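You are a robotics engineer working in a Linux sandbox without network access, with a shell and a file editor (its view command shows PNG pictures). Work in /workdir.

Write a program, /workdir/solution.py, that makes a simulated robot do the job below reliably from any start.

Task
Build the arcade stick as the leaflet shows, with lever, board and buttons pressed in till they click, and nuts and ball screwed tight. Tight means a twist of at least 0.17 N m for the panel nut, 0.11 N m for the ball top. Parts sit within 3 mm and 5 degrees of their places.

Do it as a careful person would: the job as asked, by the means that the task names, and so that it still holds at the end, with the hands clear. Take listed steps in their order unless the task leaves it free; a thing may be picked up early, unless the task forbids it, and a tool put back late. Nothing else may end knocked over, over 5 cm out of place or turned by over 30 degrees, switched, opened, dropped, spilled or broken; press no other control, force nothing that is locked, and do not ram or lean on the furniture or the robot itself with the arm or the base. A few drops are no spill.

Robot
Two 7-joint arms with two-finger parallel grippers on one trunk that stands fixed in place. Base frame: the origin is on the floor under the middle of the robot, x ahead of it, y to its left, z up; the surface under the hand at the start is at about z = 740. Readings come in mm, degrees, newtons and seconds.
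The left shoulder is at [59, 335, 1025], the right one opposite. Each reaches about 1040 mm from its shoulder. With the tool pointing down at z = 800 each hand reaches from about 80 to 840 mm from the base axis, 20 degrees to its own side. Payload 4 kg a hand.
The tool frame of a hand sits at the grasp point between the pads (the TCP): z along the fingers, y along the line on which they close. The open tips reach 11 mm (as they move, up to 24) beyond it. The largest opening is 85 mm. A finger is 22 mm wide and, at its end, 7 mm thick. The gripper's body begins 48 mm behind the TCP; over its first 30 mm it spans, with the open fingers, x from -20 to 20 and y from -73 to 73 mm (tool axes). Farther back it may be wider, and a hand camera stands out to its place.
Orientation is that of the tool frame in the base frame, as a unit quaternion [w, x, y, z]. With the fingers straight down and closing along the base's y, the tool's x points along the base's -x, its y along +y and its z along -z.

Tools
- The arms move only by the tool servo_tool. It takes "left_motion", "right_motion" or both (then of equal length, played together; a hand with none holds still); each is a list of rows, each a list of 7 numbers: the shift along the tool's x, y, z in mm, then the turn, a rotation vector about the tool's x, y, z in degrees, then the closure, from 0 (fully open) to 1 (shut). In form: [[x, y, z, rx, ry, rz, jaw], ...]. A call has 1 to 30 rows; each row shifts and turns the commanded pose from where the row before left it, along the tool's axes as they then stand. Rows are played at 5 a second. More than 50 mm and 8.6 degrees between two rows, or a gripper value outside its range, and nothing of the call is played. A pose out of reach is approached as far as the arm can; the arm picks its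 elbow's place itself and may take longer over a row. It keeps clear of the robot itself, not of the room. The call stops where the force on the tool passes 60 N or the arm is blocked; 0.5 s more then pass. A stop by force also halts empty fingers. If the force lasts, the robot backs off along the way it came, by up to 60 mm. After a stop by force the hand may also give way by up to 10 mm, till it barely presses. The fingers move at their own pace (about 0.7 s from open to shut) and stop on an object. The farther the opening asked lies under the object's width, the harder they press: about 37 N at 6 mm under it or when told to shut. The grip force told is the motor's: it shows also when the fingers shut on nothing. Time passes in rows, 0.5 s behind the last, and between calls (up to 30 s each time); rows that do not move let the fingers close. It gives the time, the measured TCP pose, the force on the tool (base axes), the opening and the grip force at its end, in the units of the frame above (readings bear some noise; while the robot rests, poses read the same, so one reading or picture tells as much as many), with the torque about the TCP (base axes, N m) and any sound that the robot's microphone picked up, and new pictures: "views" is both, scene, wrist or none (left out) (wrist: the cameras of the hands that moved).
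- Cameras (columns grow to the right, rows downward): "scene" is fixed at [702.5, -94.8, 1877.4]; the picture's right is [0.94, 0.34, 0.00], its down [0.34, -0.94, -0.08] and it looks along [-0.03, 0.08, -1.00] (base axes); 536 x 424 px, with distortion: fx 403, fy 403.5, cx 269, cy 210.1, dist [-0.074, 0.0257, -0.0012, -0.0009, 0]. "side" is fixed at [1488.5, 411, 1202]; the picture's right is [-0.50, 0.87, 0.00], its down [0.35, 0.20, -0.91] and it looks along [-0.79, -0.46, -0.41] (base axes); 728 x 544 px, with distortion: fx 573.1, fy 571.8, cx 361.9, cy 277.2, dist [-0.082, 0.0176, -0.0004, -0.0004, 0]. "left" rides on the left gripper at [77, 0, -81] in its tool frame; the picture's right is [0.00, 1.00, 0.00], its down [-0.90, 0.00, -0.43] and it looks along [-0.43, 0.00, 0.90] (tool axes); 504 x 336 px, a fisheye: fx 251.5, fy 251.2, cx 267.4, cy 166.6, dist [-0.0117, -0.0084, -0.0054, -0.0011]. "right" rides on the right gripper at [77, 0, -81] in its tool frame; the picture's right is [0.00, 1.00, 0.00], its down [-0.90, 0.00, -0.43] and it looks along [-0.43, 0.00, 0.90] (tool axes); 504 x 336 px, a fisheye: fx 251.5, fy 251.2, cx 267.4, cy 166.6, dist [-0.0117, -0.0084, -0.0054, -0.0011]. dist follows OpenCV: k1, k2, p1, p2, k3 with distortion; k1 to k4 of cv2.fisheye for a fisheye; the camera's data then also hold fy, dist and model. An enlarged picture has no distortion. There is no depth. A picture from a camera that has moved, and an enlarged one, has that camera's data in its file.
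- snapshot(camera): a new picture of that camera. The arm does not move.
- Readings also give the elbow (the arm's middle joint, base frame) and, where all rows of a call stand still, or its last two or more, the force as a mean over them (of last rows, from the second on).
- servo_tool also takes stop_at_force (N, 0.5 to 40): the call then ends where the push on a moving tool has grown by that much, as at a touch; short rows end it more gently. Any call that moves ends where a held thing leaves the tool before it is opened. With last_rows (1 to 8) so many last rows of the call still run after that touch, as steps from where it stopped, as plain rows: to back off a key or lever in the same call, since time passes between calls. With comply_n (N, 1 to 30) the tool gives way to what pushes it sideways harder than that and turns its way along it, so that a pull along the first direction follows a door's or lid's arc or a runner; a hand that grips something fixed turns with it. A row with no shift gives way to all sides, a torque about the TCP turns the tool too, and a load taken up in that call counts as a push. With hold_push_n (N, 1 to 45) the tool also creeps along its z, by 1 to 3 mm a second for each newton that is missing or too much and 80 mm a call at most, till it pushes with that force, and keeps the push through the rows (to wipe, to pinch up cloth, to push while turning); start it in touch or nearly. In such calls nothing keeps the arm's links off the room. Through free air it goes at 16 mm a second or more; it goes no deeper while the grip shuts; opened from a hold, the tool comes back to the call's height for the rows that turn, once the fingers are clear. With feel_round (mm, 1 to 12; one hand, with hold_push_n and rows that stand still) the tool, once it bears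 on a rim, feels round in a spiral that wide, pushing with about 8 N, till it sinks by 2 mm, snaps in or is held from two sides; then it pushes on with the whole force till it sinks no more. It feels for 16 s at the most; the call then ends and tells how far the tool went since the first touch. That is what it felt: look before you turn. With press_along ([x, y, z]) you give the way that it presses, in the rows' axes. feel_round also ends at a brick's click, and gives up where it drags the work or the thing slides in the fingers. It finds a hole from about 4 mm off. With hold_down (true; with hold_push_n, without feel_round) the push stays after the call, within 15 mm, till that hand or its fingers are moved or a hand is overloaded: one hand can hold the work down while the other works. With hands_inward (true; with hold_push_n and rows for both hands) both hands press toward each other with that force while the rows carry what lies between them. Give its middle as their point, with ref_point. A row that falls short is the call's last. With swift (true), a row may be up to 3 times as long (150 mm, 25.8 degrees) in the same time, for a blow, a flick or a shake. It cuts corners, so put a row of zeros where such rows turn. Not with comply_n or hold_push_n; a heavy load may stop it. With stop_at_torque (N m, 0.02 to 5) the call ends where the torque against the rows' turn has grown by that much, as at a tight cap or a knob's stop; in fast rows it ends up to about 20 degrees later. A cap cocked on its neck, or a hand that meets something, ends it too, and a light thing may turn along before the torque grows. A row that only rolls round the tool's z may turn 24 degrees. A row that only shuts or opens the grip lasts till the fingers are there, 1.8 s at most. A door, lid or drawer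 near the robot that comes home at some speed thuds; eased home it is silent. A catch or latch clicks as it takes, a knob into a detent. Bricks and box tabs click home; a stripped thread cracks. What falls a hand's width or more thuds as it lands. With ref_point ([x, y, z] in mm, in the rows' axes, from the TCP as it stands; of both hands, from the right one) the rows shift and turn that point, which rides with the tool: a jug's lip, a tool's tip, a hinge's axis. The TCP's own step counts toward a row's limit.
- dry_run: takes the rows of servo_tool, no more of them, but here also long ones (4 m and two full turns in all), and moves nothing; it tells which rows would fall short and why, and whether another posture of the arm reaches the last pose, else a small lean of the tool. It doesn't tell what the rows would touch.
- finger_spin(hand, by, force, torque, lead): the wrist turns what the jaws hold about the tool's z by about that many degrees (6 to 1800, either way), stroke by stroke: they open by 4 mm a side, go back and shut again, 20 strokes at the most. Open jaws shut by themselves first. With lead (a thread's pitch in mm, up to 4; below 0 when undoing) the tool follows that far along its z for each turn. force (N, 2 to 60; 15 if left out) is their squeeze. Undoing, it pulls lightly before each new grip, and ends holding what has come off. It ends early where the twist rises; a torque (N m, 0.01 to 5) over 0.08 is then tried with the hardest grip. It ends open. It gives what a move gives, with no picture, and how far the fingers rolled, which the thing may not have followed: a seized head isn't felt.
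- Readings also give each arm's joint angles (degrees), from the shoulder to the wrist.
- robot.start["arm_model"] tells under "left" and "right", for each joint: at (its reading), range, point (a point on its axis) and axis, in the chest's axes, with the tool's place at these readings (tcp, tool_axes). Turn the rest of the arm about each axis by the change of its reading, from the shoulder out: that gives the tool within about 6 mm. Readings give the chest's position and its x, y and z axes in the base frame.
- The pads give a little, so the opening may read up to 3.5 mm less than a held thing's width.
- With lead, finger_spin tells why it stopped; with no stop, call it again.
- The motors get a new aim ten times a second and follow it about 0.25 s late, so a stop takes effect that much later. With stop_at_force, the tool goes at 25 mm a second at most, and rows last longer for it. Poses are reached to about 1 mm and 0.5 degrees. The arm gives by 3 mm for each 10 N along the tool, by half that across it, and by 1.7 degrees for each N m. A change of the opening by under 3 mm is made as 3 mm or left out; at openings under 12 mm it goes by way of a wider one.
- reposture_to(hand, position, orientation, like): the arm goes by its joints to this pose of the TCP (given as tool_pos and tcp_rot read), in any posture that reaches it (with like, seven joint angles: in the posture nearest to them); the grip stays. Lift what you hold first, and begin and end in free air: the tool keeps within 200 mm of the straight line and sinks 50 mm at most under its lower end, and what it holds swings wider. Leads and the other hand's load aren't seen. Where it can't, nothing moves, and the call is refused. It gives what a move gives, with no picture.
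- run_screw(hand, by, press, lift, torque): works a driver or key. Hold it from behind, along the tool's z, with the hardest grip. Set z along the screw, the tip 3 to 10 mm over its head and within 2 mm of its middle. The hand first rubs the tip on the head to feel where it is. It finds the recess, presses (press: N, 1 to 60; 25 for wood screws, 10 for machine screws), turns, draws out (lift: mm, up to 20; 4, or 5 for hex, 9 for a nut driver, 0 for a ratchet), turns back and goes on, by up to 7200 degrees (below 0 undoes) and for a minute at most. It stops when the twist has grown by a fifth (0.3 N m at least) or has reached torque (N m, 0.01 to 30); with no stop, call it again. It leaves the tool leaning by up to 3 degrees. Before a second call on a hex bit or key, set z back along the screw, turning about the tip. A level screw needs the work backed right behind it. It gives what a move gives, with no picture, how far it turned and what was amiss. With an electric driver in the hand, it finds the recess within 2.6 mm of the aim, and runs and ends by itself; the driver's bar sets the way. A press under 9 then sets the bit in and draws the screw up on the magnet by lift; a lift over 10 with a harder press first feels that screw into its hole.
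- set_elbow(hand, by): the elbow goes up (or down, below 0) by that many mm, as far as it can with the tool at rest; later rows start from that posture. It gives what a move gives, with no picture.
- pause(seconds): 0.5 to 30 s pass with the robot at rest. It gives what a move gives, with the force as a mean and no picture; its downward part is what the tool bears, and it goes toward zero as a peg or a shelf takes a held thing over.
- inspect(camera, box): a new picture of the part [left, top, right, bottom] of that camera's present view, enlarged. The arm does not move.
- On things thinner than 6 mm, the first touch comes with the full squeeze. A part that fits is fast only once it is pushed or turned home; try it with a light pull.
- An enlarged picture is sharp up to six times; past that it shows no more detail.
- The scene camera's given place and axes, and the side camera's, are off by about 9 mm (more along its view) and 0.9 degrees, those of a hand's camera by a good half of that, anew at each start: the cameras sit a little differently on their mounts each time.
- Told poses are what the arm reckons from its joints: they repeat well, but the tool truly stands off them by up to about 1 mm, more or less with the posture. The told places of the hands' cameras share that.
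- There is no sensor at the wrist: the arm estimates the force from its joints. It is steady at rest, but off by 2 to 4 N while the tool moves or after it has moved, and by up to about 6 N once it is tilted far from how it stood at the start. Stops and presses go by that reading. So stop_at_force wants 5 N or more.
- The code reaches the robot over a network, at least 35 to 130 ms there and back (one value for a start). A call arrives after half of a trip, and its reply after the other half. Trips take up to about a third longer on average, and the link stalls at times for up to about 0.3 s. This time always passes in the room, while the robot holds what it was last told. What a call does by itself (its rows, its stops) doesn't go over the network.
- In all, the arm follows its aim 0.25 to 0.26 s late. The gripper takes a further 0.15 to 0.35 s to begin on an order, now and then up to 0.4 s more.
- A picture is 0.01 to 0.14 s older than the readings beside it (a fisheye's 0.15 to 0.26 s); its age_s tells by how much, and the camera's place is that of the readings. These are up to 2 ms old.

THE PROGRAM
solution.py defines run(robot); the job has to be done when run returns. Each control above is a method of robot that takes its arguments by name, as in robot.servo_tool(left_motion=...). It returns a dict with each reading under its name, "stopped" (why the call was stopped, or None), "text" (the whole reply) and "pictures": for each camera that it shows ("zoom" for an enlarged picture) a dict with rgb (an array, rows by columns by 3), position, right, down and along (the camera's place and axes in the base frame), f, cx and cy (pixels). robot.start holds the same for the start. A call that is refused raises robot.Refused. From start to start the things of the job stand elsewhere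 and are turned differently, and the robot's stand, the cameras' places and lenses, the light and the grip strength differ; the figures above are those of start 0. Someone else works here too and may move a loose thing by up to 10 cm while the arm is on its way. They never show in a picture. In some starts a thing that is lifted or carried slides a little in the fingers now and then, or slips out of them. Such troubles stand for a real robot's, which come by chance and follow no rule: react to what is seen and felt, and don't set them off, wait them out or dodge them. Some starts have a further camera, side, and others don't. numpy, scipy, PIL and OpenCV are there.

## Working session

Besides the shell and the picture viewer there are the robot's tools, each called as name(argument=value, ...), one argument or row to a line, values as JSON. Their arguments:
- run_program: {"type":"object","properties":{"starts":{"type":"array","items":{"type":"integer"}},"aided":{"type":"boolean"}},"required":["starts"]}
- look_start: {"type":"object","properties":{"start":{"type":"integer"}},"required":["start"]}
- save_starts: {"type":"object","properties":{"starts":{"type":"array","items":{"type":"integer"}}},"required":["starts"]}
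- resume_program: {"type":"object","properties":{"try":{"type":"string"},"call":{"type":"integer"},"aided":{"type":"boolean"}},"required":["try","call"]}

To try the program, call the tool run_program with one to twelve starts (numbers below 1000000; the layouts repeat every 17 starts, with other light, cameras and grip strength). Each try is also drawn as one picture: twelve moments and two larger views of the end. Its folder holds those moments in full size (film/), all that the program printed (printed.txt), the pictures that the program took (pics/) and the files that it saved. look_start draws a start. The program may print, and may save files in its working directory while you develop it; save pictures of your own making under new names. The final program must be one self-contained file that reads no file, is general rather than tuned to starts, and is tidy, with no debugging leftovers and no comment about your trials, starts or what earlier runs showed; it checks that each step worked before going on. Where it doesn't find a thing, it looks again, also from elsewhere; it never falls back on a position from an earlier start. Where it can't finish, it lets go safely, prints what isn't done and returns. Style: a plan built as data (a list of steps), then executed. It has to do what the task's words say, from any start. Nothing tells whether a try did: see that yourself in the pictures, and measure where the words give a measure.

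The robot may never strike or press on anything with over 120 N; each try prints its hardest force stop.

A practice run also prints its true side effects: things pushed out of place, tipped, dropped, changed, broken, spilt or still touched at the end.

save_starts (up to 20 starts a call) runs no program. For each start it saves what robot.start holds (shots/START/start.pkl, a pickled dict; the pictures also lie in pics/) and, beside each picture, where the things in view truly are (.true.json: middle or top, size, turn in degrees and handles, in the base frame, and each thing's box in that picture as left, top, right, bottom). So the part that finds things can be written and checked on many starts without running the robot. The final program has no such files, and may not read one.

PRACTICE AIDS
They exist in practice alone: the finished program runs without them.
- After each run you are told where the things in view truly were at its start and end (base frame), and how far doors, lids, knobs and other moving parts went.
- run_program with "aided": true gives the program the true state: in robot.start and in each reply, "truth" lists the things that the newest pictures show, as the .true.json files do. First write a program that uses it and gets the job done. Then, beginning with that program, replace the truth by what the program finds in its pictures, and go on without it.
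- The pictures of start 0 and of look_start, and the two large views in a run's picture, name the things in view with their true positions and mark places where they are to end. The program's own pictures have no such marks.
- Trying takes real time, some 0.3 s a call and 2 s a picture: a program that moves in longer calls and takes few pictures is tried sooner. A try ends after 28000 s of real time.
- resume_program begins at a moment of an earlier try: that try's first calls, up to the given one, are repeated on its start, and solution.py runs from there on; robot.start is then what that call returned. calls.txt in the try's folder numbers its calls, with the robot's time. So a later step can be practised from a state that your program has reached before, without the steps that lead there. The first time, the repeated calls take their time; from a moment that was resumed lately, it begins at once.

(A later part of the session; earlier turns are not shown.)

```bash
cd /workdir && cat src/i_carry.py
```

```text
# ---------------------------------------------------------------- taking things and putting them down

RETREAT = 35.0
LEANS = (0, 12, 24, 33, 42, 50, 57, 63, 68, -15, -28)


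def hole_holds(panel, grip):
    """Ways to dip a corner of each fingertip into two holes of the panel and pinch the web between them."""
    ways, depth = [], grip.bite
    for side, lean in itertools.product((90, -90), (32, 37, 42, 47, 52)):
        yaw, slope = bearing(panel.pose[:3, :3] @ grip.closing) + side, math.tan(math.radians(lean))
        ahead = min(depth / slope, 22 * math.hypot(1, slope) - depth * slope)
        corner = apply(panel.pose, grip.point) - heading(yaw) * (ahead - depth * slope) / 2 - depth * Z
        T = tool_pose(corner, yaw, lean) @ frame(p=(11, 0, -tip(26)))
        ways.append(Way([shifted(T, Z * up) for up in (100, 25, 0)], abs(grip.point[0]) / 12 + max(0, lean - 42), grip))
    return ways


def holds(thing, grip, leans):
    """Ways to take hold of a thing, as it lies, with a grip; that is their note."""
    if thing.kind is PANEL:
        return hole_holds(thing, grip)
    if grip.closing is not None:
        across = thing.pose[:3, :3] @ grip.closing
        step = 90 if thing.kind.period == 90 and thing.rest == "upright" else 180
        yaws = bearing(across) + 90 + np.arange(0, 360, step) if abs(across[2]) < 0.2 else []
    else:
        yaws = bearing(thing.pose[:3, 2]) + np.array([0, 180]) if thing.rest == "lying" else range(0, 360, 15)
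    ways, spheres = [], hand_spheres(grip.opening)
    for yaw, lean in itertools.product(yaws, leans):
        T = backed(tool_pose(apply(thing.pose, grip.point), yaw, lean), tip(grip.width) - grip.bite)
        short = max(0, TABLE + 3.4 - apply(T, [(x, 0, tip(grip.width)) for x in (-11, 11)])[:, 2].min())
        T = shifted(T, short * (Z + 0.7 * T[:3, 2] * (1, 1, 0)))
        ways.append(Way([shifted(backed(T, HOVER - 20), Z * 20), backed(T, 30), T], abs(lean) / 12, grip))
    if not ways:
        return ways
    room = clearance(thing.bodies(), placed(np.array([way.poses for way in ways]), spheres), spheres[:, 3]).min(1)
    return [way for way, free in zip(ways, room > 1) if free]


def turnovers(thing, grip, rest):
    """Ways to take the thing with a grip so that it can be set down resting so."""
    ways = []
    for way in holds(thing, grip, LEANS):
        after = thing.kind.rests[rest] @ inverse(thing.pose) @ way.poses[-1]
        lean = math.degrees(math.atan2(after[2, 0], -after[2, 2]))
        if abs(after[2, 1]) < 0.2 and -36 < lean < 70:
            ways.append(Way(way.poses, way.cost + abs(lean) / 12 + 4 * (grip.point not in [g.point for g in thing.kind.grips]), grip))
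    return ways


def landings(hold, targets, rise=HOVER, retreat=RETREAT):
    """Ways to bring a thing that is held so down onto each (pose, cost); each note is that pose."""
    back = inverse(hold)
    return [Way([shifted(T @ back, Z * rise), backed(T @ back, retreat), shifted(T @ back, Z * rise / 3), T @ back], cost, T)
            for T, cost in targets]


class Carrier(Bench):
    """Takes things, and moves them to where they can be taken better."""

    def take(self, way, thing):
        """Looks at the thing, takes it the given way and lifts it. Doesn't where it lies other than was planned."""
        hand, grip, planned = way.hand, way.note, thing.pose
        self.go(way)
        hand.open_to(85)
        self.locate(hand, thing)
        change = thing.pose @ inverse(planned)
        hover, near, goal = [change @ T for T in way.poses]
        if gap(goal, way.poses[-1])[0] > 10 or gap(thing.pose, planned)[1] > 10:
            return False
        hand.open_to(grip.opening)
        hand.move(near)
        if hand.move(goal, 5, 1, stop_at_force=12)["stopped"]:
            hand.move(hover)
            raise Trouble(f"the fingers met something at the {thing.name}")
        hand.open_to(0)
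        trace("took", thing.name, hand.width, grip.width)
        if not 0.45 * grip.width < hand.width < grip.width + 3:
            hand.open_to(grip.opening)
            hand.move(hover)
            raise Trouble(f"the fingers missed the {thing.name}")
        hold = inverse(hand.pose) @ thing.pose
        hand.source = way.posture
        hand.load, hand.grip, hand.hold = thing, grip, shifted(hold, -Y * apply(hold, grip.point)[1])
        hand.move(shifted(hand.aim, Z * max(HOVER, hover[2, 3] - goal[2, 3])), 12)
        return True

    def put(self, way):
        """Sets the load down the given way and leaves it."""
        hand, thing = way.hand, way.hand.load
        self.go(way)
        self.check_load(hand)
        goal = way.note @ inverse(hand.hold)
        hand.move(shifted(goal, Z * 15))
        hand.move(shifted(goal, -Z * 8), 3, 1, stop_at_force=7)
        hand.release(hand.grip.opening)
        thing.pose = thing.measured = way.note
        thing.visited.append(thing.middle)
        hand.move(backed(hand.aim, RETREAT), 10)
        hand.move(shifted(hand.aim, Z * 45))

    def put_back(self, hand):
        """Sets the load down where it was taken from, or else anywhere on the table."""
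        thing = hand.load
        self.check_load(hand)
        places = [(thing.pose, 0)]
        if thing.kind is not PANEL:
            places += [(T, cost + 20) for T, cost in self.targets(thing, thing.rest, [hand], ())]
        way = self.best_way([hand], landings(hand.hold, places), hand.grip.opening)
        self.put(way or Way(landings(hand.hold, places)[0].poses, 0, thing.pose, hand, hand.source))

    def clear_hands(self):
        """Lifts the hands off whatever they were at, and empties them."""
        for hand in self.hands:
            if not hand.parked:
                hand.opening = hand.opening if hand.load else max(hand.opening, hand.width)
                hand.move(shifted(hand.aim, Z * np.clip(TABLE + 190 - hand.pose[2, 3], 0, HOVER)), 10)
                if hand.load:
                    self.put_back(hand)

    def free_places(self, thing, model, hands, reserved, count=18):
        """Places with room for the thing, lying as its model does, handy for these hands: (shift and turn, cost) pairs."""
        home = [] if self.leaflet_home is None else self.leaflet.bodies(self.leaflet_home)
        bodies = [*self.bodies(thing), *home, *reserved]

        def room(P):
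            return np.minimum(clearance(bodies, (P + Z * 10)[..., None, :], 45.0) + 45, self.inset(P) + 10)

        foot = cv2.convexHull(np.float32(apply(model.pose, model.solid.cloud)[:, :2]))[:, 0]
        foot = np.c_[foot, np.zeros(len(foot))]
        grid = np.array([(x, y, TABLE) for x in range(250, 800, 15) for y in range(-450, 520, 15)], float)
        spare = room(grid) - np.ptp(foot, axis=0)[:2].min() / 2
        far = {hand: np.linalg.norm((grid - hand.arm.shoulder)[:, :2], axis=1) for hand in self.hands}
        handy = np.min([np.where((300 < far[hand]) & (far[hand] < 700), np.abs(far[hand] - 520) / 80, np.inf) for hand in hands], 0)
        awkward = handy + np.maximum(np.maximum(*far.values()) - 650, 0) / 60
        for spot in thing.visited:
            awkward += 6 * (np.linalg.norm((grid - spot)[:, :2], axis=1) < 50)
        cost, places = np.where(spare > 10, awkward + 120 / np.maximum(spare, 1), np.inf), []
        for _ in range(count):
            i = cost.argmin()
            if np.isfinite(cost[i]):
                turns = np.array([flat(*grid[i], yaw) for yaw in range(0, 360, 30)])
                places += [(shifted(P, -Z * TABLE), awkward[i] + 120 / free)
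                           for P, free in zip(turns, room(placed(turns, foot)).min(1)) if free > 10]
                cost[np.linalg.norm(grid - grid[i], axis=1) < 50] = np.inf
        return places

    def targets(self, thing, rest, hands, reserved):
        """Where to set the thing down resting so, as (pose, cost) pairs; lying, only where it can be stood up next."""
        model = Thing(thing.name, thing.kind, pose=resting(thing.kind, rest, (0, 0, TABLE), 360)[0])
        places = self.free_places(thing, model, hands, reserved)
        if rest == "upright":
            return [(P @ model.pose, cost) for P, cost in places]
        grip, costs = thing.kind.grips[0], {}
        onward = turnovers(model, grip, "upright")
        ways = [Way([P @ T for T in way.poses], cost + way.cost, i) for i, (P, cost) in enumerate(places) for way in onward]
        for hand in self.hands:
            for way in itertools.islice(hand.feasible(ways, self.bodies(thing), grip.opening), 150):
                costs[way.note] = min(costs.get(way.note, np.inf), way.cost + 2 * (hand not in hands))
        return [(places[i][0] @ model.pose, cost) for i, cost in costs.items()]

    def plan_move(self, thing, rest, hands, reserved, but):
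        """The best pair of ways to take the thing and set it down resting so, or None."""
        pairs, targets = [], None
        for grip in thing.kind.grips + (thing.kind.pinches if rest == thing.rest else []):
            ways = turnovers(thing, grip, rest)
            for hand in self.hands:
                for way in itertools.islice(hand.feasible(ways, self.bodies(thing, *but), grip.opening), 3):
                    targets = self.targets(thing, rest, hands, reserved) if targets is None else targets
                    hold = inverse(way.poses[-1]) @ thing.pose
                    down = self.best_way([hand], landings(hold, targets), grip.opening, [thing])
                    if down:
                        pairs.append((way.cost + down.cost, way, down))
                        break
        return min(pairs, key=lambda pair: pair[0])[1:] if pairs else None

    def plan_stage(self, thing, hands, reserved=(), but=()):
        """Ways to move the thing a step towards standing upright within easy reach of one of these hands, or None."""
        rests = ["lying"] if thing.rest == "inverted" else dict.fromkeys(["upright", thing.rest])
        return next(filter(None, (self.plan_move(thing, rest, hands, reserved, but) for rest in rests)), None)

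    def stage(self, thing, hands, reserved=()):
        """Moves the thing so; where no arm gets at it, moves something out of the way instead."""
        near = [other for other in self.loose() if other is not thing and other.pose is not None
                and other.solid.radius < 70 and np.linalg.norm(other.middle - thing.middle) < 170]
        near.sort(key=lambda other: np.linalg.norm(other.middle - thing.middle))
        plan = self.plan_stage(thing, hands, reserved)
        if plan:
            return self.shift(thing, *plan)
        if self.plan_stage(thing, hands, reserved, near):
            needed = list(near)
            for other in reversed(near):
                if self.plan_stage(thing, hands, reserved, [t for t in needed if t is not other]):
                    needed.remove(other)
            for other in needed:
                plan = self.plan_stage(other, self.hands, [*reserved, (Solid(sphere=150), frame(p=thing.middle))])
                if plan:
                    return self.shift(other, *plan)
        self.shift_easel(thing, lambda: self.plan_stage(thing, hands, reserved, near))

    def shift(self, thing, way, down):
        trace("stage", thing.name, way.hand.name, way.note[2], way.poses[-1][:3, 2], down.poses[-1][:3, 2], down.note[:3, 3])
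        if self.take(way, thing):
            self.put(self.best_way([way.hand], landings(way.hand.hold, [(down.note, 0)]), way.note.opening) or down)

    # things that are slid, not lifted

    def plan_slide(self, thing, goal, pinches, but=()):
        """The best way to pinch a thing at one of these tool poses in its own frame and slide it to the goal."""
        path = [between(thing.pose, goal, s) for s in np.linspace(0, 1, 5)]
        ways = []
        for P, cost in pinches:
            held = [T @ P for T in path]
            ways.append(Way([backed(held[0], HOVER), *held, backed(held[-1], HOVER)], cost, goal))
        return self.best_way(self.hands, ways, 40, [thing, *but])

    def slide(self, way, thing):
        hand, pinch = way.hand, inverse(thing.pose) @ way.poses[1]
        self.go(way)
        if thing is self.case:
            hand.open_to(85)
            self.locate(hand, thing)
        hand.open_to(40)
        hand.move(backed(thing.pose @ pinch, 45))
        if hand.move(thing.pose @ pinch, 5, 1, stop_at_force=10)["stopped"]:
            hand.move(backed(hand.aim, HOVER))
            raise Trouble(f"the fingers met something at the {thing.name}")
        hand.open_to(0)
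        trace("pinched", thing.name, hand.width, hand.force)
        if 1 < hand.width < 7:
            shift, turn = gap(thing.pose, way.note)
            path = [between(thing.pose, way.note, s) for s in np.linspace(0, 1, 2 + int(shift / 5 + turn / 2))]
            hand.play([shifted(T @ pinch, Z) for T in path], 1, stop_at_force=30)
            T = hand.pose @ inverse(pinch)
            thing.pose = flat(*T[:2, 3], TABLE, bearing(T[:3, 0])) @ thing.kind.rests["upright"]
        hand.open_to(40)
        hand.move(backed(hand.aim, HOVER), 10)
        if gap(thing.pose, way.note)[0] > 22:
            raise Trouble(f"the {thing.name} did not slide")
        if thing is self.case:
            hand.open_to(85)
            self.locate(hand, thing, 20, (thing.pose @ pinch)[:3, 3])

    def shift_easel(self, thing, helps):
        """Slides the leaflet's easel a little away, by as much as helps to get at the thing."""
        now = self.leaflet.pose
        home = now if self.leaflet_home is None else self.leaflet_home
        for turn in (0, -15):
            self.leaflet.pose = goal = turned(shifted(home, -Y * 50), Z * turn, home[:3, 3] - Y * 130)
            worth = (gap(goal, now)[0] > 12 or gap(goal, now)[1] > 5) and helps()
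            self.leaflet.pose = now
            way = worth and self.plan_slide(self.leaflet, goal, EASEL_PINCHES)
            if way:
                self.leaflet_home = home
                return self.slide(way, self.leaflet)
        thing.vain.append(thing.middle)
        raise Trouble(f"no arm can get at the {thing.name}")

    def restore_easel(self):
        if self.leaflet_home is not None:
            way = self.plan_slide(self.leaflet, self.leaflet_home, EASEL_PINCHES)
            if not way:
                raise Trouble("no arm gets at the leaflet")
            self.slide(way, self.leaflet)


def edge_pinch(point, across, down, lean, depth):
    """The tool pose that pinches an edge at a point, the tips depth past it, leaning in the wall's plane."""
    R = np.column_stack([np.cross(across, down), across, down]) @ rot(Y * lean)
    return backed(frame(R, point), tip(4) - depth)


EASEL_PINCHES = [(edge_pinch((x, -1.5, 305), side * Y, -Z, lean, 24), abs(x) / 12 + abs(lean) / 20)
                 for x in (-70, -40, -10) for side in (1, -1) for lean in (-35, -18, 0, 18, 35)]
CASE_PINCHES = [(edge_pinch((x, y, RIM), side * across, -Z, lean, 21), math.hypot(x, y) / 30 + abs(lean) / 10)
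                for x, y, across in [(x, y, Y) for x in (-50, 0, 50) for y in (-83.5, 83.5)] + [(-128.5, 0, X), (128.5, 0, X)]
                for side in (1, -1) for lean in (-20, 0, 20)]
```

```bash
cd /workdir && cat src/j_build.py
```

```text
# ---------------------------------------------------------------- building

# entry: the height over its seat at which a part meets its place. home: the height down to which the fingers take it.
Fit = collections.namedtuple("Fit", "part seat entry home")
TRIES = 8


class Builder(Carrier):
    """Carries out the steps of the plan."""

    # setting the case out

    def case_places(self, fits):
        """Yields places for the case from which all fits are within reach, the best first: (pose, what is in the way)."""
        case, now = self.case, self.case.pose
        others = [t for t in self.loose() if t is not case and t.pose is not None]
        moves = np.array(list(itertools.product(range(-260, 1, 20), range(-100, 301, 20), range(-105, 106, 15))), float)
        goals = np.array([shifted(turned(now, Z * turn, now[:3, 3]), (dx, dy, 0)) for dx, dy, turn in moves])
        cost = np.hypot(*moves[:, :2].T) / 50 + np.abs(moves[:, 2]) / 15 + 4 * moves.any(1)
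        shoulders = np.array([hand.arm.shoulder[:2] for hand in self.hands])[:, None]
        for fit in fits:
            far = np.linalg.norm((goals @ fit.seat)[:, :2, 3] - shoulders, axis=2)
            part = next((t for t in others if t.name == fit.part and t.kind is not PANEL), None)
            if part:
                relay = np.linalg.norm(part.middle[:2] - shoulders, axis=2) > 700
                cost += (np.where(far < 690, np.maximum(far - 630, 0) / 30 + np.maximum(380 - far, 0) / 20, np.inf) + 2 * relay).min(0)
        panel = self.panel
        takes = [way for hand in self.hands for grip in PANEL.grips for way in itertools.islice(
            hand.feasible(holds(panel, grip, [0]), self.bodies(*others), grip.opening), 2)]
        if takes:
            lifted = [flat(0, 0, RIM + 95, 0) @ inverse(panel.pose) @ way.poses[-1] for way in takes]
            spans = np.array([way.hand.arm.span(goals @ T) for way, T in zip(takes, lifted)])
            cost += np.where((spans > 330) & (spans < 700), np.maximum(spans - 640, 0) / 15, np.inf).min(0)
        corners = np.array([(x, y, 0) for x in (-130, 130) for y in (-85, 85)])
        options = []
        for i in np.argsort(cost)[:min(900, np.isfinite(cost).sum())]:
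            if self.inset(apply(goals[i], corners)).min() > -10:
                path = [between(now, goals[i], s) for s in np.linspace(0, 1, 8)[1:]]
                swept = self.swept(path, others) if moves[i].any() else []
                if all(t.solid.radius < 70 for t in swept):
                    options.append((cost[i] + sum(2 if t.rest == "lying" else 5 for t in swept), i, swept))
        for _, i, swept in sorted(options, key=lambda option: option[0]):
            yield goals[i], swept

    def swept(self, path, things):
        """The things that the case comes too near on a path."""
        backs, out = np.array([inverse(T) for T in [self.case.pose] + path]), []
        for thing in things:
            P = np.vstack([apply(T, solid.cloud[::3]) for solid, T in thing.bodies()])
            room = np.linalg.norm(np.maximum(np.abs(placed(backs, P)[..., :2]) - (130, 85), 0), axis=2).min(1)
            if room[1:].min() < min(15, room[0] - 1) or room[-1] < (35 if thing.solid.radius < 70 else 15):
                out.append(thing)
        return out

    def choose_place(self, fits):
        """The best place for the case that the arms can slide it to and work at: (way or None, what is in the way)."""
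        now = self.case.pose
        for goal, swept in itertools.islice(self.case_places(fits), 60):
            stays = gap(goal, now) < (1, 1) and gap(goal, now)[1] < 1
            way = None if stays else self.plan_slide(self.case, goal, CASE_PINCHES, swept)
            self.case.pose = goal
            workable = (stays or way) and all(self.fitters(fit, swept) for fit in fits)
            self.case.pose = now
            if workable:
                return way, swept
        raise Trouble("there is no place for the case within the arms' reach")

    def set_out(self, fits):
        """Slides the case to where the hands reach all of it from above."""
        for _ in range(3):
            way, swept = self.choose_place(fits)
            trace("case", way and (way.hand.name, way.note[:2, 3] - self.case.pose[:2, 3], gap(way.note, self.case.pose)[1]), [t.name for t in swept])
            if way is None:
                return
            path = [between(self.case.pose, way.note, s) for s in np.linspace(0, 1, 8)[1:]]
            reserved = [(Solid(boxes=[box(155, 110, 0, RIM)]), T) for T in path]
            for _ in range(3 * len(swept)):
                blocking = self.swept(path, [t for t in swept if t.pose is not None])
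                if blocking:
                    self.stage(blocking[0], self.hands, reserved)
            way = self.plan_slide(self.case, way.note, CASE_PINCHES)
            if way and not self.swept(path, swept):
                self.slide(way, self.case)
                if all(self.fitters(fit) for fit in fits):
                    return
        raise Trouble("the case is not within the arms' reach")

    # fitting a part

    def part(self, fit):
        """The loose part for a fit: the one in hand, or else the handiest."""
        things = [t for t in self.things if t.name == fit.part and t.seat is None and t.pose is not None]
        if not things:
            raise Trouble(f"the {fit.part} is nowhere to be seen")
        return min(things, key=lambda t: (t in self.loose(), t.rest != "upright", np.linalg.norm(t.middle - self.case.middle)))

    def seating(self, hand, fit, kind, grip, hold, but=()):
        """The best way for a hand to bring a part that is held so down into its place, or None."""
        seats = [(self.case.pose @ fit.seat @ flat(0, 0, fit.home, yaw), 0) for yaw in range(0, 360, kind.period or 30)]
        ways = landings(hold, seats, max(60, fit.entry + 45 - fit.home), 0)
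        for way in ways if kind is not PANEL else []:
            way.poses.insert(0, way.poses[0] @ frame(p=-X * kind.solid.radius))
        return self.best_way([hand], ways, grip.opening, but, 180 * (kind in (NUT, BALL)))

    def fitters(self, fit, but=()):
        """The hands that could fit the part."""
        thing = next(t for t in self.things if t.name == fit.part)
        if thing.kind is PANEL:
            return [way.hand for way in [self.plan_take(thing, fit, self.hands, but)] if way]
        grip = thing.kind.grips[0]
        hold = inverse(backed(tool_pose(grip.point, 0), tip(grip.width) - grip.bite))
        return [hand for hand in self.hands if self.seating(hand, fit, thing.kind, grip, hold, but)]

    def plan_take(self, thing, fit, hands, but=()):
        """The best way to take the thing so that it can be fitted straight away, or None."""
        options = []
        for hand, grip in itertools.product(hands, thing.kind.grips[:None if thing.kind is PANEL else 1]):
            ways = hand.feasible(holds(thing, grip, [0]), self.bodies(thing, *but), grip.opening)
            for way in itertools.islice(ways if thing.rest == "upright" else [], 3):
                down = self.seating(hand, fit, thing.kind, grip, inverse(way.poses[-1]) @ thing.pose, [thing, *but])
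                if down:
                    options.append(Way(way.poses, way.cost + down.cost + 2 * hand.parked, grip, hand, way.posture))
                    break
        return cheapest(options)

    def fetch(self, fit):
        """Gets the part into a hand that can fit it. Gives that hand."""
        for _ in range(10):
            thing = self.part(fit)
            for hand in self.hands:
                if hand.load is thing:
                    return hand
            hands = self.fitters(fit)
            if not hands:
                raise Trouble(f"no arm reaches the place of the {fit.part}")
            way = self.plan_take(thing, fit, hands)
            if way:
                self.take(way, thing)
            else:
                self.stage(thing, hands)
        raise Trouble(f"no arm gets a good hold of the {fit.part}")

    def height(self, hand, fit):
        """How far the load is above its seat, at the fingers."""
        point = hand.grip.point
        return apply(hand.pose @ hand.hold, point)[2] - apply(self.case.pose @ fit.seat, point)[2]

    def bring_over(self, fit):
        """Fetches the part and lines it up over its place. Gives the hand and its pose with the part seated."""
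        hand = self.fetch(fit)
        thing = hand.load
        hand.sounds.clear()
        way = self.seating(hand, fit, thing.kind, hand.grip, hand.hold)
        if not way:
            raise Trouble(f"the {fit.part} can't be fitted as it is held")
        seat = inverse(self.case.pose) @ shifted(way.note, -Z * fit.home)
        self.go(way)
        if thing.kind is not PANEL:
            self.locate_seat(hand, fit.seat[:3, 3] + Z * min(fit.entry, 10))
        taken = hand.hold
        if not self.check_load(hand) or gap(hand.hold, taken)[1] > 12:
            raise Trouble(f"the {fit.part} has shifted in the fingers")
        goal = self.case.pose @ seat @ inverse(hand.hold)
        hand.move(shifted(goal, Z * (fit.entry + 30)))
        hand.move(shifted(goal, Z * (fit.entry + 6)), 10)
        return hand, goal

    def insert(self, fit):
        """Fetches the part and feels it into its place. Gives the hand, which still holds it."""
        hand, goal = self.bring_over(fit)
        enough = fit.home + 2 if fit.home else 4.5
        for _ in range(4):
            hand.move(shifted(hand.aim, -Z * (self.height(hand, fit) - fit.home + 1)), 3, 1, stop_at_force=7)
            trace("down", self.height(hand, fit), hand.pose[:2, 3] - goal[:2, 3])
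            if self.height(hand, fit) > enough:
                hand.play([], 10, hold_push_n=9, feel_round=4, press_along=(hand.aim[:3, :3].T @ -Z).tolist())
                trace("felt", self.height(hand, fit), hand.pose[:2, 3] - goal[:2, 3])
            if self.height(hand, fit) <= enough:
                return hand
        hand.move(shifted(hand.aim, Z * (fit.entry + 20)), 10)
        raise Trouble(f"the {fit.part} does not go into its place")

    def leave(self, hand, thing, fault=None):
        """Lifts the hand off a part; a fault of that part ends the work."""
        hand.move(shifted(hand.aim, Z * HOVER), 12)
        if fault:
            raise Defeat(f"the {thing.name} {fault}")

    def seen_above(self, hand, thing, fit):
        """Looks how far a small part stands above its seat; infinity where it isn't there."""
        seat = self.case.pose @ fit.seat
        shot = hand.look(apply(seat, thing.solid.middle), thing.solid.radius + 20)
        shot.blockers += self.case.bodies()
        score, T = best_fit(shot, thing.solid, [shifted(seat, Z * up) for up in np.arange(-2.5, 13, 2.5)], [1, 1, 3, 0, 0, 0])
        trace("built", thing.name, score, T[:3, 3] - seat[:3, 3], hand.sounds, shot=shot, items=[(thing.solid, T)])
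        return T[2, 3] - seat[2, 3] if score > CLEAR and np.linalg.norm((T - seat)[:2, 3]) < 4 else math.inf

    def built_in(self, thing, fit):
        thing.seat, thing.pose = fit.seat, None
        self.case.solid = merged([(self.case.solid, np.eye(4)), (thing.solid, fit.seat)])

    def slip_on(self, fit):
        """Slips the part over the lever's shaft, and looks whether it has gone all the way down."""
        hand = self.insert(fit)
        thing = hand.load
        hand.release(hand.grip.opening)
        self.leave(hand, thing)
        hand.open_to(85)
        for _ in range(3):
            if self.seen_above(hand, thing, fit) < 6:
                return self.built_in(thing, fit)
            hand.roll(-math.copysign(60, hand.joints[6]), self.bodies(thing))
            self.locate_seat(hand, fit.seat[:3, 3])
        raise Trouble(f"the {fit.part} does not sit in its place")

    def measure_case(self):
        """Looks at the case from above with an empty hand. Gives how well it matches what it should be."""
        ways = [Way([tool_pose(self.case.middle + Z * 120 - 30 * heading(yaw), yaw)]) for yaw in range(0, 360, 30)]
        way = self.best_way([hand for hand in self.hands if not hand.parked], ways, 85) or self.best_way(self.hands, ways, 85)
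        if not way:
            raise Trouble("no hand gets a view of the case")
        self.go(way)
        way.hand.open_to(85)
        return self.locate(way.hand, self.case, 12)[0]

    def close_case(self, fit):
        """Lays the panel over the shaft and the studs, and looks whether it lies true on the case."""
        if self.panel.seat is None:
            self.measure_case()
            hand = self.insert(fit)
            hand.release(hand.grip.opening)
            self.leave(hand, self.panel)
            self.built_in(self.panel, fit)
        if self.measure_case() < 0.6:
            raise Trouble("the panel does not lie true on the case")

    def click(self, fit, top, opening):
        """Puts the part in and presses on its top, with the fingers so far open, till it clicks."""
        hand = self.insert(fit)
        thing, above = hand.load, self.height(hand, fit)
        hand.release(hand.grip.opening)
        for _ in range(3):
            if not hand.clicked:
                seated = backed(frame(hand.aim[:3, :3], apply(self.case.pose @ fit.seat, Z * top)), tip(opening))
                hand.move(shifted(seated, Z * (above + 6)), 10)
                hand.open_to(opening)
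                hand.press(seated, above)
            self.leave(hand, thing)
            if hand.clicked:
                return self.built_in(thing, fit)
            hand.open_to(85)
            self.locate(hand, self.case, 12)
            if self.seen_above(hand, thing, fit) == math.inf:
                raise Trouble(f"the {fit.part} has missed its place")
        raise Defeat(f"the {fit.part} does not click")

    def screw(self, fit, tight):
        """Sets the part on its thread and turns it down till it takes well over the twist that counts as tight."""
        hand = self.insert(fit)
        thing, above = hand.load, self.height(hand, fit)
        seated, turns, twist = shifted(hand.pose, -Z * above), 0.0, 0.0
        thing.pose, hand.load = hand.pose @ hand.hold, None
        for _ in range(8):
            made, twist = hand.spin(1080, 2.5 * tight)
            turns += made
            if twist >= tight:
                break
            hand.open_to(hand.grip.opening)
            hand.move(frame(hand.aim[:3, :3], seated[:3, 3] + Z * max(0, above - turns * PITCH - 1)))
        hand.open_to(hand.grip.opening)
        self.leave(hand, thing, "does not screw tight" if twist < tight else "jams" if turns * PITCH < above - 3 else None)
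        self.built_in(thing, fit)

    def crown(self, fit, tight):
        """Lets the ball down onto the shaft, runs it down its thread between barely touching fingers, and tightens it.

        A firm grip on the turning ball, or fingers that rub on it once it is down, would prise the lever out of its clips.
        So the last part goes in short strokes, each centred anew.
        """
        hand, seated = self.bring_over(fit)
        thing, hold, source, light = hand.load, hand.hold, hand.load.pose, hand.grip.width - 1.1
        if not hand.tap_for_hole(shifted(seated, Z * fit.home), fit.entry + 3 - fit.home):
            hand.move(shifted(seated, Z * (fit.entry + 30)))
            raise Trouble(f"the {fit.part} does not go onto the shaft")
        hand.release(hand.grip.opening)
        if self.seen_above(hand, thing, fit) > fit.entry:
            raise Trouble(f"the {fit.part} has come off the shaft")
        heights = seated[2, 3] + fit.home - 2 - PITCH * np.arange(0, 5, 0.9)
        for height in heights[:4]:
            hand.stroke(320, light, height)
        for _ in range(30):
            self.centre_on(hand, thing, hold, heights[4])
            hand.open_to(light)
            twist = 0.0 if hand.popped else hand.spin(55, 2 * tight, force=3)[1]
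            hand.open_to(hand.grip.opening)
            hand.play([], 6)
            if twist >= tight or hand.popped:
                break
        if hand.popped:
            self.uncrown(hand, thing, hold, heights[::-1])
            thing.pose = source
            raise Trouble("the lever has come out of its clips")
        down = self.seen_above(hand, thing, fit) < 3
        self.leave(hand, thing, "does not screw tight" if twist < tight else None if down else "jams")
        self.built_in(thing, fit)

    def centre_on(self, hand, thing, hold, height):
        """Sets the open fingers evenly on both sides of a thing, as they stood when they held it so."""
        hand.open_to(hand.grip.opening)
        hand.wind_back(0)
        hand.move(tool_pose((*hand.aim[:2, 3], height), bearing(hand.aim[:3, 0])), 2)
        shot = hand.look(apply(hand.pose @ hold, thing.solid.middle), thing.solid.radius + 14)
        T, across = hand.pose @ hold, hand.pose[:3, 1]
        seen = best_fit(shot, thing.solid, [T] + [T for _, T in search(shot, thing.solid, [T], 3)], [2, 2, 4, 0, 0, 0])[1]
        trace("centre", (seen - T)[:3, 3] @ across, (seen - T)[:3, 3], shot=shot, items=[(thing.solid, seen)])
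        hand.settle((hand.pose + seen - T)[:3, 3], across)

    def uncrown(self, hand, thing, hold, heights):
        """Takes the ball off again: the lever clicks only when its own shaft is pressed."""
        for height in heights:
            hand.stroke(-320, hand.grip.width - 5, height)
        hand.open_to(0)
        hand.load, hand.hold = thing, hold
        if hand.move(shifted(hand.aim, Z * 25), 2, 1, stop_at_force=9)["stopped"]:
            hand.release(hand.grip.opening)
            self.leave(hand, thing, "does not come off the loose lever")

    def reclip(self):
        """Presses the lever home again by the end of its shaft."""
        seated = apply(self.case.pose, (*LEVER_AT, FLOOR + 88)) + Z * tip(0)
        ways = [Way([tool_pose(seated + Z * up, yaw) for up in (HOVER, 0)]) for yaw in range(0, 360, 30)]
        way = self.best_way(self.hands, ways, 0, [self.case])
        if not way:
            raise Trouble("no arm reaches the lever")
        hand = way.hand
        self.go(way)
        hand.open_to(85)
        self.locate_seat(hand, (*LEVER_AT, DECK))
        hand.open_to(0)
        hand.sounds[:] = ["pop"]
        hand.press(frame(hand.aim[:3, :3], apply(self.case.pose, (*LEVER_AT, FLOOR + 88)) + Z * tip(0)), 2)
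        hand.move(shifted(hand.aim, Z * HOVER), 12)
        if not hand.clicked:
            raise Defeat("a catch has come loose")
        for hand in self.hands:
            hand.sounds.clear()

    # carrying on after trouble

    def attempt(self, step):
        """Carries out a step; after trouble, empties the hands, looks afresh and tries again."""
        for tries in range(TRIES):
            try:
                if tries:
                    self.clear_hands()
                if tries and self.table is not None:
                    self.take_stock()
                if any(hand.popped for hand in self.hands):
                    self.reclip()
                return step.action(self, *step.arguments)
            except Defeat:
                raise
            except Exception as trouble:
                print(f"{step.what}: {trouble}")
                trace("TROUBLE", step.what, trouble, "" if isinstance(trouble, (Trouble, self.robot.Refused)) else __import__("traceback").format_exc())
        raise Defeat(f"it went wrong {TRIES} times")

    def withdraw(self):
        """Lets go of anything still held and takes the hands away from the work."""
        for action in (self.clear_hands, *[functools.partial(self.park, hand) for hand in self.hands]):
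            try:
                action()
            except Exception as trouble:
                print(f"withdraw the hands: {trouble}")
```

```bash
cd /workdir && cat src/e_parts.py src/a_geom.py
```

```text
# ---------------------------------------------------------------- the kit, in mm; origins lie under the middle

TABLE = 740.0
FLOOR, RIM, DECK = 8.0, 50.0, 54.0
LEVER_AT, BOARD_AT = (-82, -24), (-70, 42)
STUDS = [(-115, 58), (115, 58)]
BUTTON_HOLES = {"red": [(-20, -57), (-20, -17)], "yellow": [(19, -44), (19, -4)],
                "green": [(58, -44), (58, -4)], "blue": [(97, -51), (97, -11)]}
BIG_HOLES = [hole for column in BUTTON_HOLES.values() for hole in column]
SMALL_HOLES = [(19, 56), (58, 56)]
EASEL_LEAN = 29.7
PITCH = 1.0


class Grip(collections.namedtuple("Grip", "point closing width bite play", defaults=[14.0])):
    """The fingers close along closing (None: any way across the thing's axis), their tips bite past the point."""

    @property
    def opening(self):
        return self.width + self.play


class Kind:
    """A kind of thing.

    rests: how it can lie, as its frame over a point of the table. period: the turn after which it is the same.
    grips: the first one is for fitting it. pinches: rough grips, only for setting it elsewhere.
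    """

    def __init__(self, solid, grips=(), pinches=(), period=0, lying=None, inverted=None, height=0.0, usual="upright"):
        self.solid, self.grips, self.pinches, self.period, self.usual = solid, list(grips), list(pinches), period, usual
        self.rests = {"upright": frame(p=Z * height)}
        for name, tilt in (("lying", lying), ("inverted", inverted)):
            if tilt:
                R = rot(Y * tilt)
                low = (solid.cloud @ R.T)[:, 2].min()
                self.rests[name] = frame(R, -(R @ solid.middle) * (1, 1, 0) - low * Z)


def box(x, y, z0, z1, at=(0, 0)):
    return (at[0] - x, at[1] - y, z0), (at[0] + x, at[1] + y, z1)


def slants(point, u, v, bite):
    """Grips at a slant on the rectangle that u and v span round the point."""
    ways = [math.cos(a) * unit(u) + math.sin(a) * unit(v) for a in np.radians(range(15, 180, 15))]
    return [Grip(point, way, abs(way @ u) + abs(way @ v), bite) for way in ways]


def button(r, flange, plunger, usual):
    solid = Solid([(0, 0, r, 2.7, 27), (0, 0, flange, 27, 29.7), (0, 0, plunger, 30.7, 34), (0, 0, r - 2, 0, 2.6)])
    return Kind(solid, [Grip((0, 0, 28.3), None, 2 * flange, 5)], slants((0, 0, 17), 2 * flange * Y, 33 * Z, 8), lying=85, inverted=180, usual=usual)


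BRACKETS = [box(*size, 15, 15, np.add(LEVER_AT, np.multiply(at, (i, j))))
            for i in (-1, 1) for j in (-1, 1) for size, at in (((6, 1.5), (20, 27.9)), ((1.5, 6), (27.9, 20)))]
CASE = Kind(Solid(
    [(x, y, r, FLOOR, top) for x, y in STUDS for r, top in ((6, RIM), (3, 66))]
    + [(BOARD_AT[0] + x, BOARD_AT[1], r, FLOOR, top) for x in (-24, 24) for r, top in ((5, 13.5), (2, 19))],
    [box(130, 1.5, 0, RIM, (0, y)) for y in (-83.5, 83.5)] + [box(1.5, 85, 0, RIM, (x, 0)) for x in (-128.5, 128.5)]
    + [box(130, 85, 0, FLOOR)], patches=BRACKETS + [box(126.3, 81.6, FLOOR, FLOOR)]), period=360)
CASE_MARKS = Solid(CASE.solid.cylinders, patches=BRACKETS)
PANEL = Kind(Solid(
    boxes=[box(130, 85, 0, 4)],
    rings=[(x, y, r, 4) for holes, r in ((BIG_HOLES, 15), (SMALL_HOLES, 12), ([LEVER_AT], 8), (STUDS, 3.3))
           for x, y in holes]),
    [Grip((*np.mean(pair, 0), 4), Y, 10, 10, 21) for pair in BUTTON_HOLES.values()], period=360, height=12.0)
LEVER = Kind(
    Solid([(0, 0, 10, 32.5, 35), (0, 0, 3.9, 35, 79.5), (0, 0, 3, 79.5, 88)], [box(26, 26, 0, 30), box(26, 26, 30, 32.5)],
          patches=[box(13.2, 0, 8.7, 22.5, (0, s)) for s in (-26, 26)] + [box(0, 13.2, 8.7, 22.5, (s, 0)) for s in (-26, 26)]),
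    [Grip((0, 0, 29), Y, 52, 6.5), Grip((0, 0, 18), Y, 52, 8)],
    slants((-4, 0, 16), 52 * Y, 32.5 * Z, 9) + [Grip((-17, 0, 16), Z, 32.5, 3), Grip((0, 0, 52), Y, 7.8, 7)],
    period=90, lying=90, usual="lying")
BOARD = Kind(
    Solid(boxes=[box(30, 17, 0, 1.6)] + [box(17, 4.5, 1.6, 13, (0, y)) for y in (-12.5, 12.5)],
          rings=[(x, 0, 2.4, 1.6) for x in (-24, 24)], patches=[box(5, 5, 3, 3)]),
    [Grip((0, 0, 8), Y, 34, 4.5)], slants((0, 0, 8), 34 * Y, 34 * X, 4.5), period=180)
BUTTON, SMALL = button(14.85, 17, 12.7, "upright"), button(11.85, 14, 9.7, "lying")
NUT = Kind(Solid([(0, 0, 12.8, 0, 10)], rings=[(0, 0, 3.3, 10)]), [Grip((0, 0, 6), None, 25.6, 2.5)])
SLEEVE = Kind(Solid([(0, 0, 7, 0, 40.6)], rings=[(0, 0, 4.3, 40.6)]), [Grip((0, 0, 28), None, 14, 5)], lying=90)
COVER = Kind(Solid([(0, 0, 19, 0, 1.6), (0, 0, 9.6, 1.6, 11.4)], rings=[(0, 0, 7.2, 11.4)]), [Grip((0, 0, 7), None, 19.2, 3.5)])
BALL = Kind(Solid(sphere=17.5), [Grip((0, 0, 0), None, 35, 8)], height=17.3)
LEAFLET = Kind(Solid(boxes=[((-210, -3, 0), (210, 0, 305))]), period=360)
LEAFLET.rests["upright"] = frame(rot(X * EASEL_LEAN), Z)
EASEL_FOOT = Solid(boxes=[((-210, -180, 0), (210, -10, 12)), ((-180, -165, 0), (180, -95, 160))])


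class Thing:
    def __init__(self, name, kind, colour=None, pose=None):
        self.name, self.kind, self.colour, self.pose = name, kind, colour, pose
        self.solid, self.seat = kind.solid, None
        self.last, self.measured, self.visited, self.vain = None, None, [], []

    @property
    def middle(self):
        return apply(self.pose, self.kind.solid.middle)

    @property
    def rest(self):
        up = self.pose[2, 2]
        return "upright" if up > 0.7 else "inverted" if up < -0.7 else "lying"

    def same_spot(self, A, B):
        return self.solid.radius < 70 and np.linalg.norm(apply(A, self.solid.middle) - apply(B, self.solid.middle)) < 12

    def nearest_twin(self, pose):
        """Of the poses that look the same as this one, that which is turned least from the thing's own."""
        twins = [pose @ flat(0, 0, 0, turn) for turn in range(0, 360, self.kind.period or 2)]
        return max(twins, key=lambda T: (T[:3, :3] * self.pose[:3, :3]).sum())

    def likelihood(self, pose):
        """How much a sighting counts, given where the thing was last and where it was looked for in vain."""
        P = apply(pose, self.kind.solid.middle)
        far = self.last is not None and np.linalg.norm((P - self.last)[:2]) > 150
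        return 0.75 ** far * 0.7 ** sum(np.linalg.norm(P - Q) < 15 for Q in self.vain)

    def bodies(self, pose=None):
        """The solids that it stands in the way with."""
        pose = self.pose if pose is None else pose
        foot = [(EASEL_FOOT, pose @ inverse(LEAFLET.rests["upright"]))] if self.kind is LEAFLET else []
        return [(self.solid, pose)] + foot


def kit():
    things = [Thing("leaflet", LEAFLET, "grey"), Thing("case", CASE, "grey"), Thing("panel", PANEL, "grey"),
              Thing("lever", LEVER, "white"), Thing("board", BOARD, "green"), Thing("sleeve", SLEEVE, "red"),
              Thing("dust cover", COVER, "black"), Thing("ball", BALL, "red")]
    for _ in range(2):
        things += [Thing("nut", NUT, "brass"), Thing("small button", SMALL, "white")]
        things += [Thing(colour + " button", BUTTON, colour) for colour in BUTTON_HOLES]
    return things


def clearance(bodies, centres, radii):
    """For each row of spheres, the least room between them and the bodies, counted up to 40 mm."""
    P, r = centres.reshape(-1, 3), np.broadcast_to(radii, centres.shape[:-1]).ravel()
    room = np.full(len(P), 40.0)
    for solid, T in bodies:
        corners = apply(T, solid.cloud)
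        low, high = corners.min(0) - 40, corners.max(0) + 40
        near = np.flatnonzero(P[:, 2] - r < high[2])
        for axis in (0, 1):
            near = near[(P[near, axis] + r[near] > low[axis]) & (P[near, axis] - r[near] < high[axis])]
        if len(near):
            room[near] = np.minimum(room[near], solid.distance(apply(inverse(T), P[near])) - r[near])
    return room.reshape(centres.shape[:-1]).min(-1)
import collections
import functools
import itertools
import math
import re

import cv2
import numpy as np
from scipy.optimize import least_squares
from scipy.spatial.transform import Rotation

# ---------------------------------------------------------------- geometry

X, Y, Z = np.eye(3)


def unit(v):
    v = np.asarray(v, float)
    return v / (np.sqrt((v * v).sum(-1, keepdims=True)) + 1e-12)


def wrap(deg, period=360.0):
    return (deg + period / 2) % period - period / 2


def heading(deg):
    return np.array([math.cos(math.radians(deg)), math.sin(math.radians(deg)), 0.0])


def bearing(v):
    return math.degrees(math.atan2(v[1], v[0]))


def rot(vec_deg):
    return cv2.Rodrigues(np.radians(np.asarray(vec_deg, float)))[0]


def rotvec(R):
    return np.degrees(Rotation.from_matrix(R[:3, :3]).as_rotvec())


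def frame(R=np.eye(3), p=(0, 0, 0)):
    T = np.eye(4)
    T[:3, :3], T[:3, 3] = R, p
    return T


def flat(x, y, z, yaw):
    return frame(rot(Z * yaw), (x, y, z))


def inverse(T):
    return frame(T[:3, :3].T, -T[:3, :3].T @ T[:3, 3])


def apply(T, P):
    return np.asarray(P, float) @ T[:3, :3].T + T[:3, 3]


def shifted(T, d):
    return frame(T[:3, :3], T[:3, 3] + d)


def backed(T, mm):
    return shifted(T, -mm * T[:3, 2])


def turned(T, vec_deg, pivot):
    R = rot(vec_deg)
    return frame(R @ T[:3, :3], pivot + R @ (T[:3, 3] - pivot))


def tool_pose(p, yaw, lean=0.0):
    """Fingers down with the camera towards yaw; lean swings the fingers towards the camera's side."""
    x = heading(yaw)
    return frame(np.column_stack([x, np.cross(-Z, x), -Z]) @ rot(Y * lean), p)


def between(A, B, s):
    R = A[:3, :3] @ rot(s * rotvec(A[:3, :3].T @ B[:3, :3]))
    return frame(R, A[:3, 3] + s * (B[:3, 3] - A[:3, 3]))


def gap(A, B):
    return np.linalg.norm(A[:3, 3] - B[:3, 3]), np.linalg.norm(rotvec(A[:3, :3].T @ B[:3, :3]))


def glide(A, B, steps, laps=0):
    """Poses from A to B: a straight line, the shortest swing of the fingers, and a roll with extra laps."""
    axis = np.cross(A[:3, 2], B[:3, 2])
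    swing = unit(axis) * math.degrees(math.atan2(np.linalg.norm(axis), A[:3, 2] @ B[:3, 2]))
    roll = rotvec((rot(swing) @ A[:3, :3]).T @ B[:3, :3])[2] + 360 * laps
    return [frame(rot(swing * s) @ A[:3, :3] @ rot(Z * roll * s), A[:3, 3] + s * (B[:3, 3] - A[:3, 3]))
            for s in np.arange(1, steps + 1) / steps]
```

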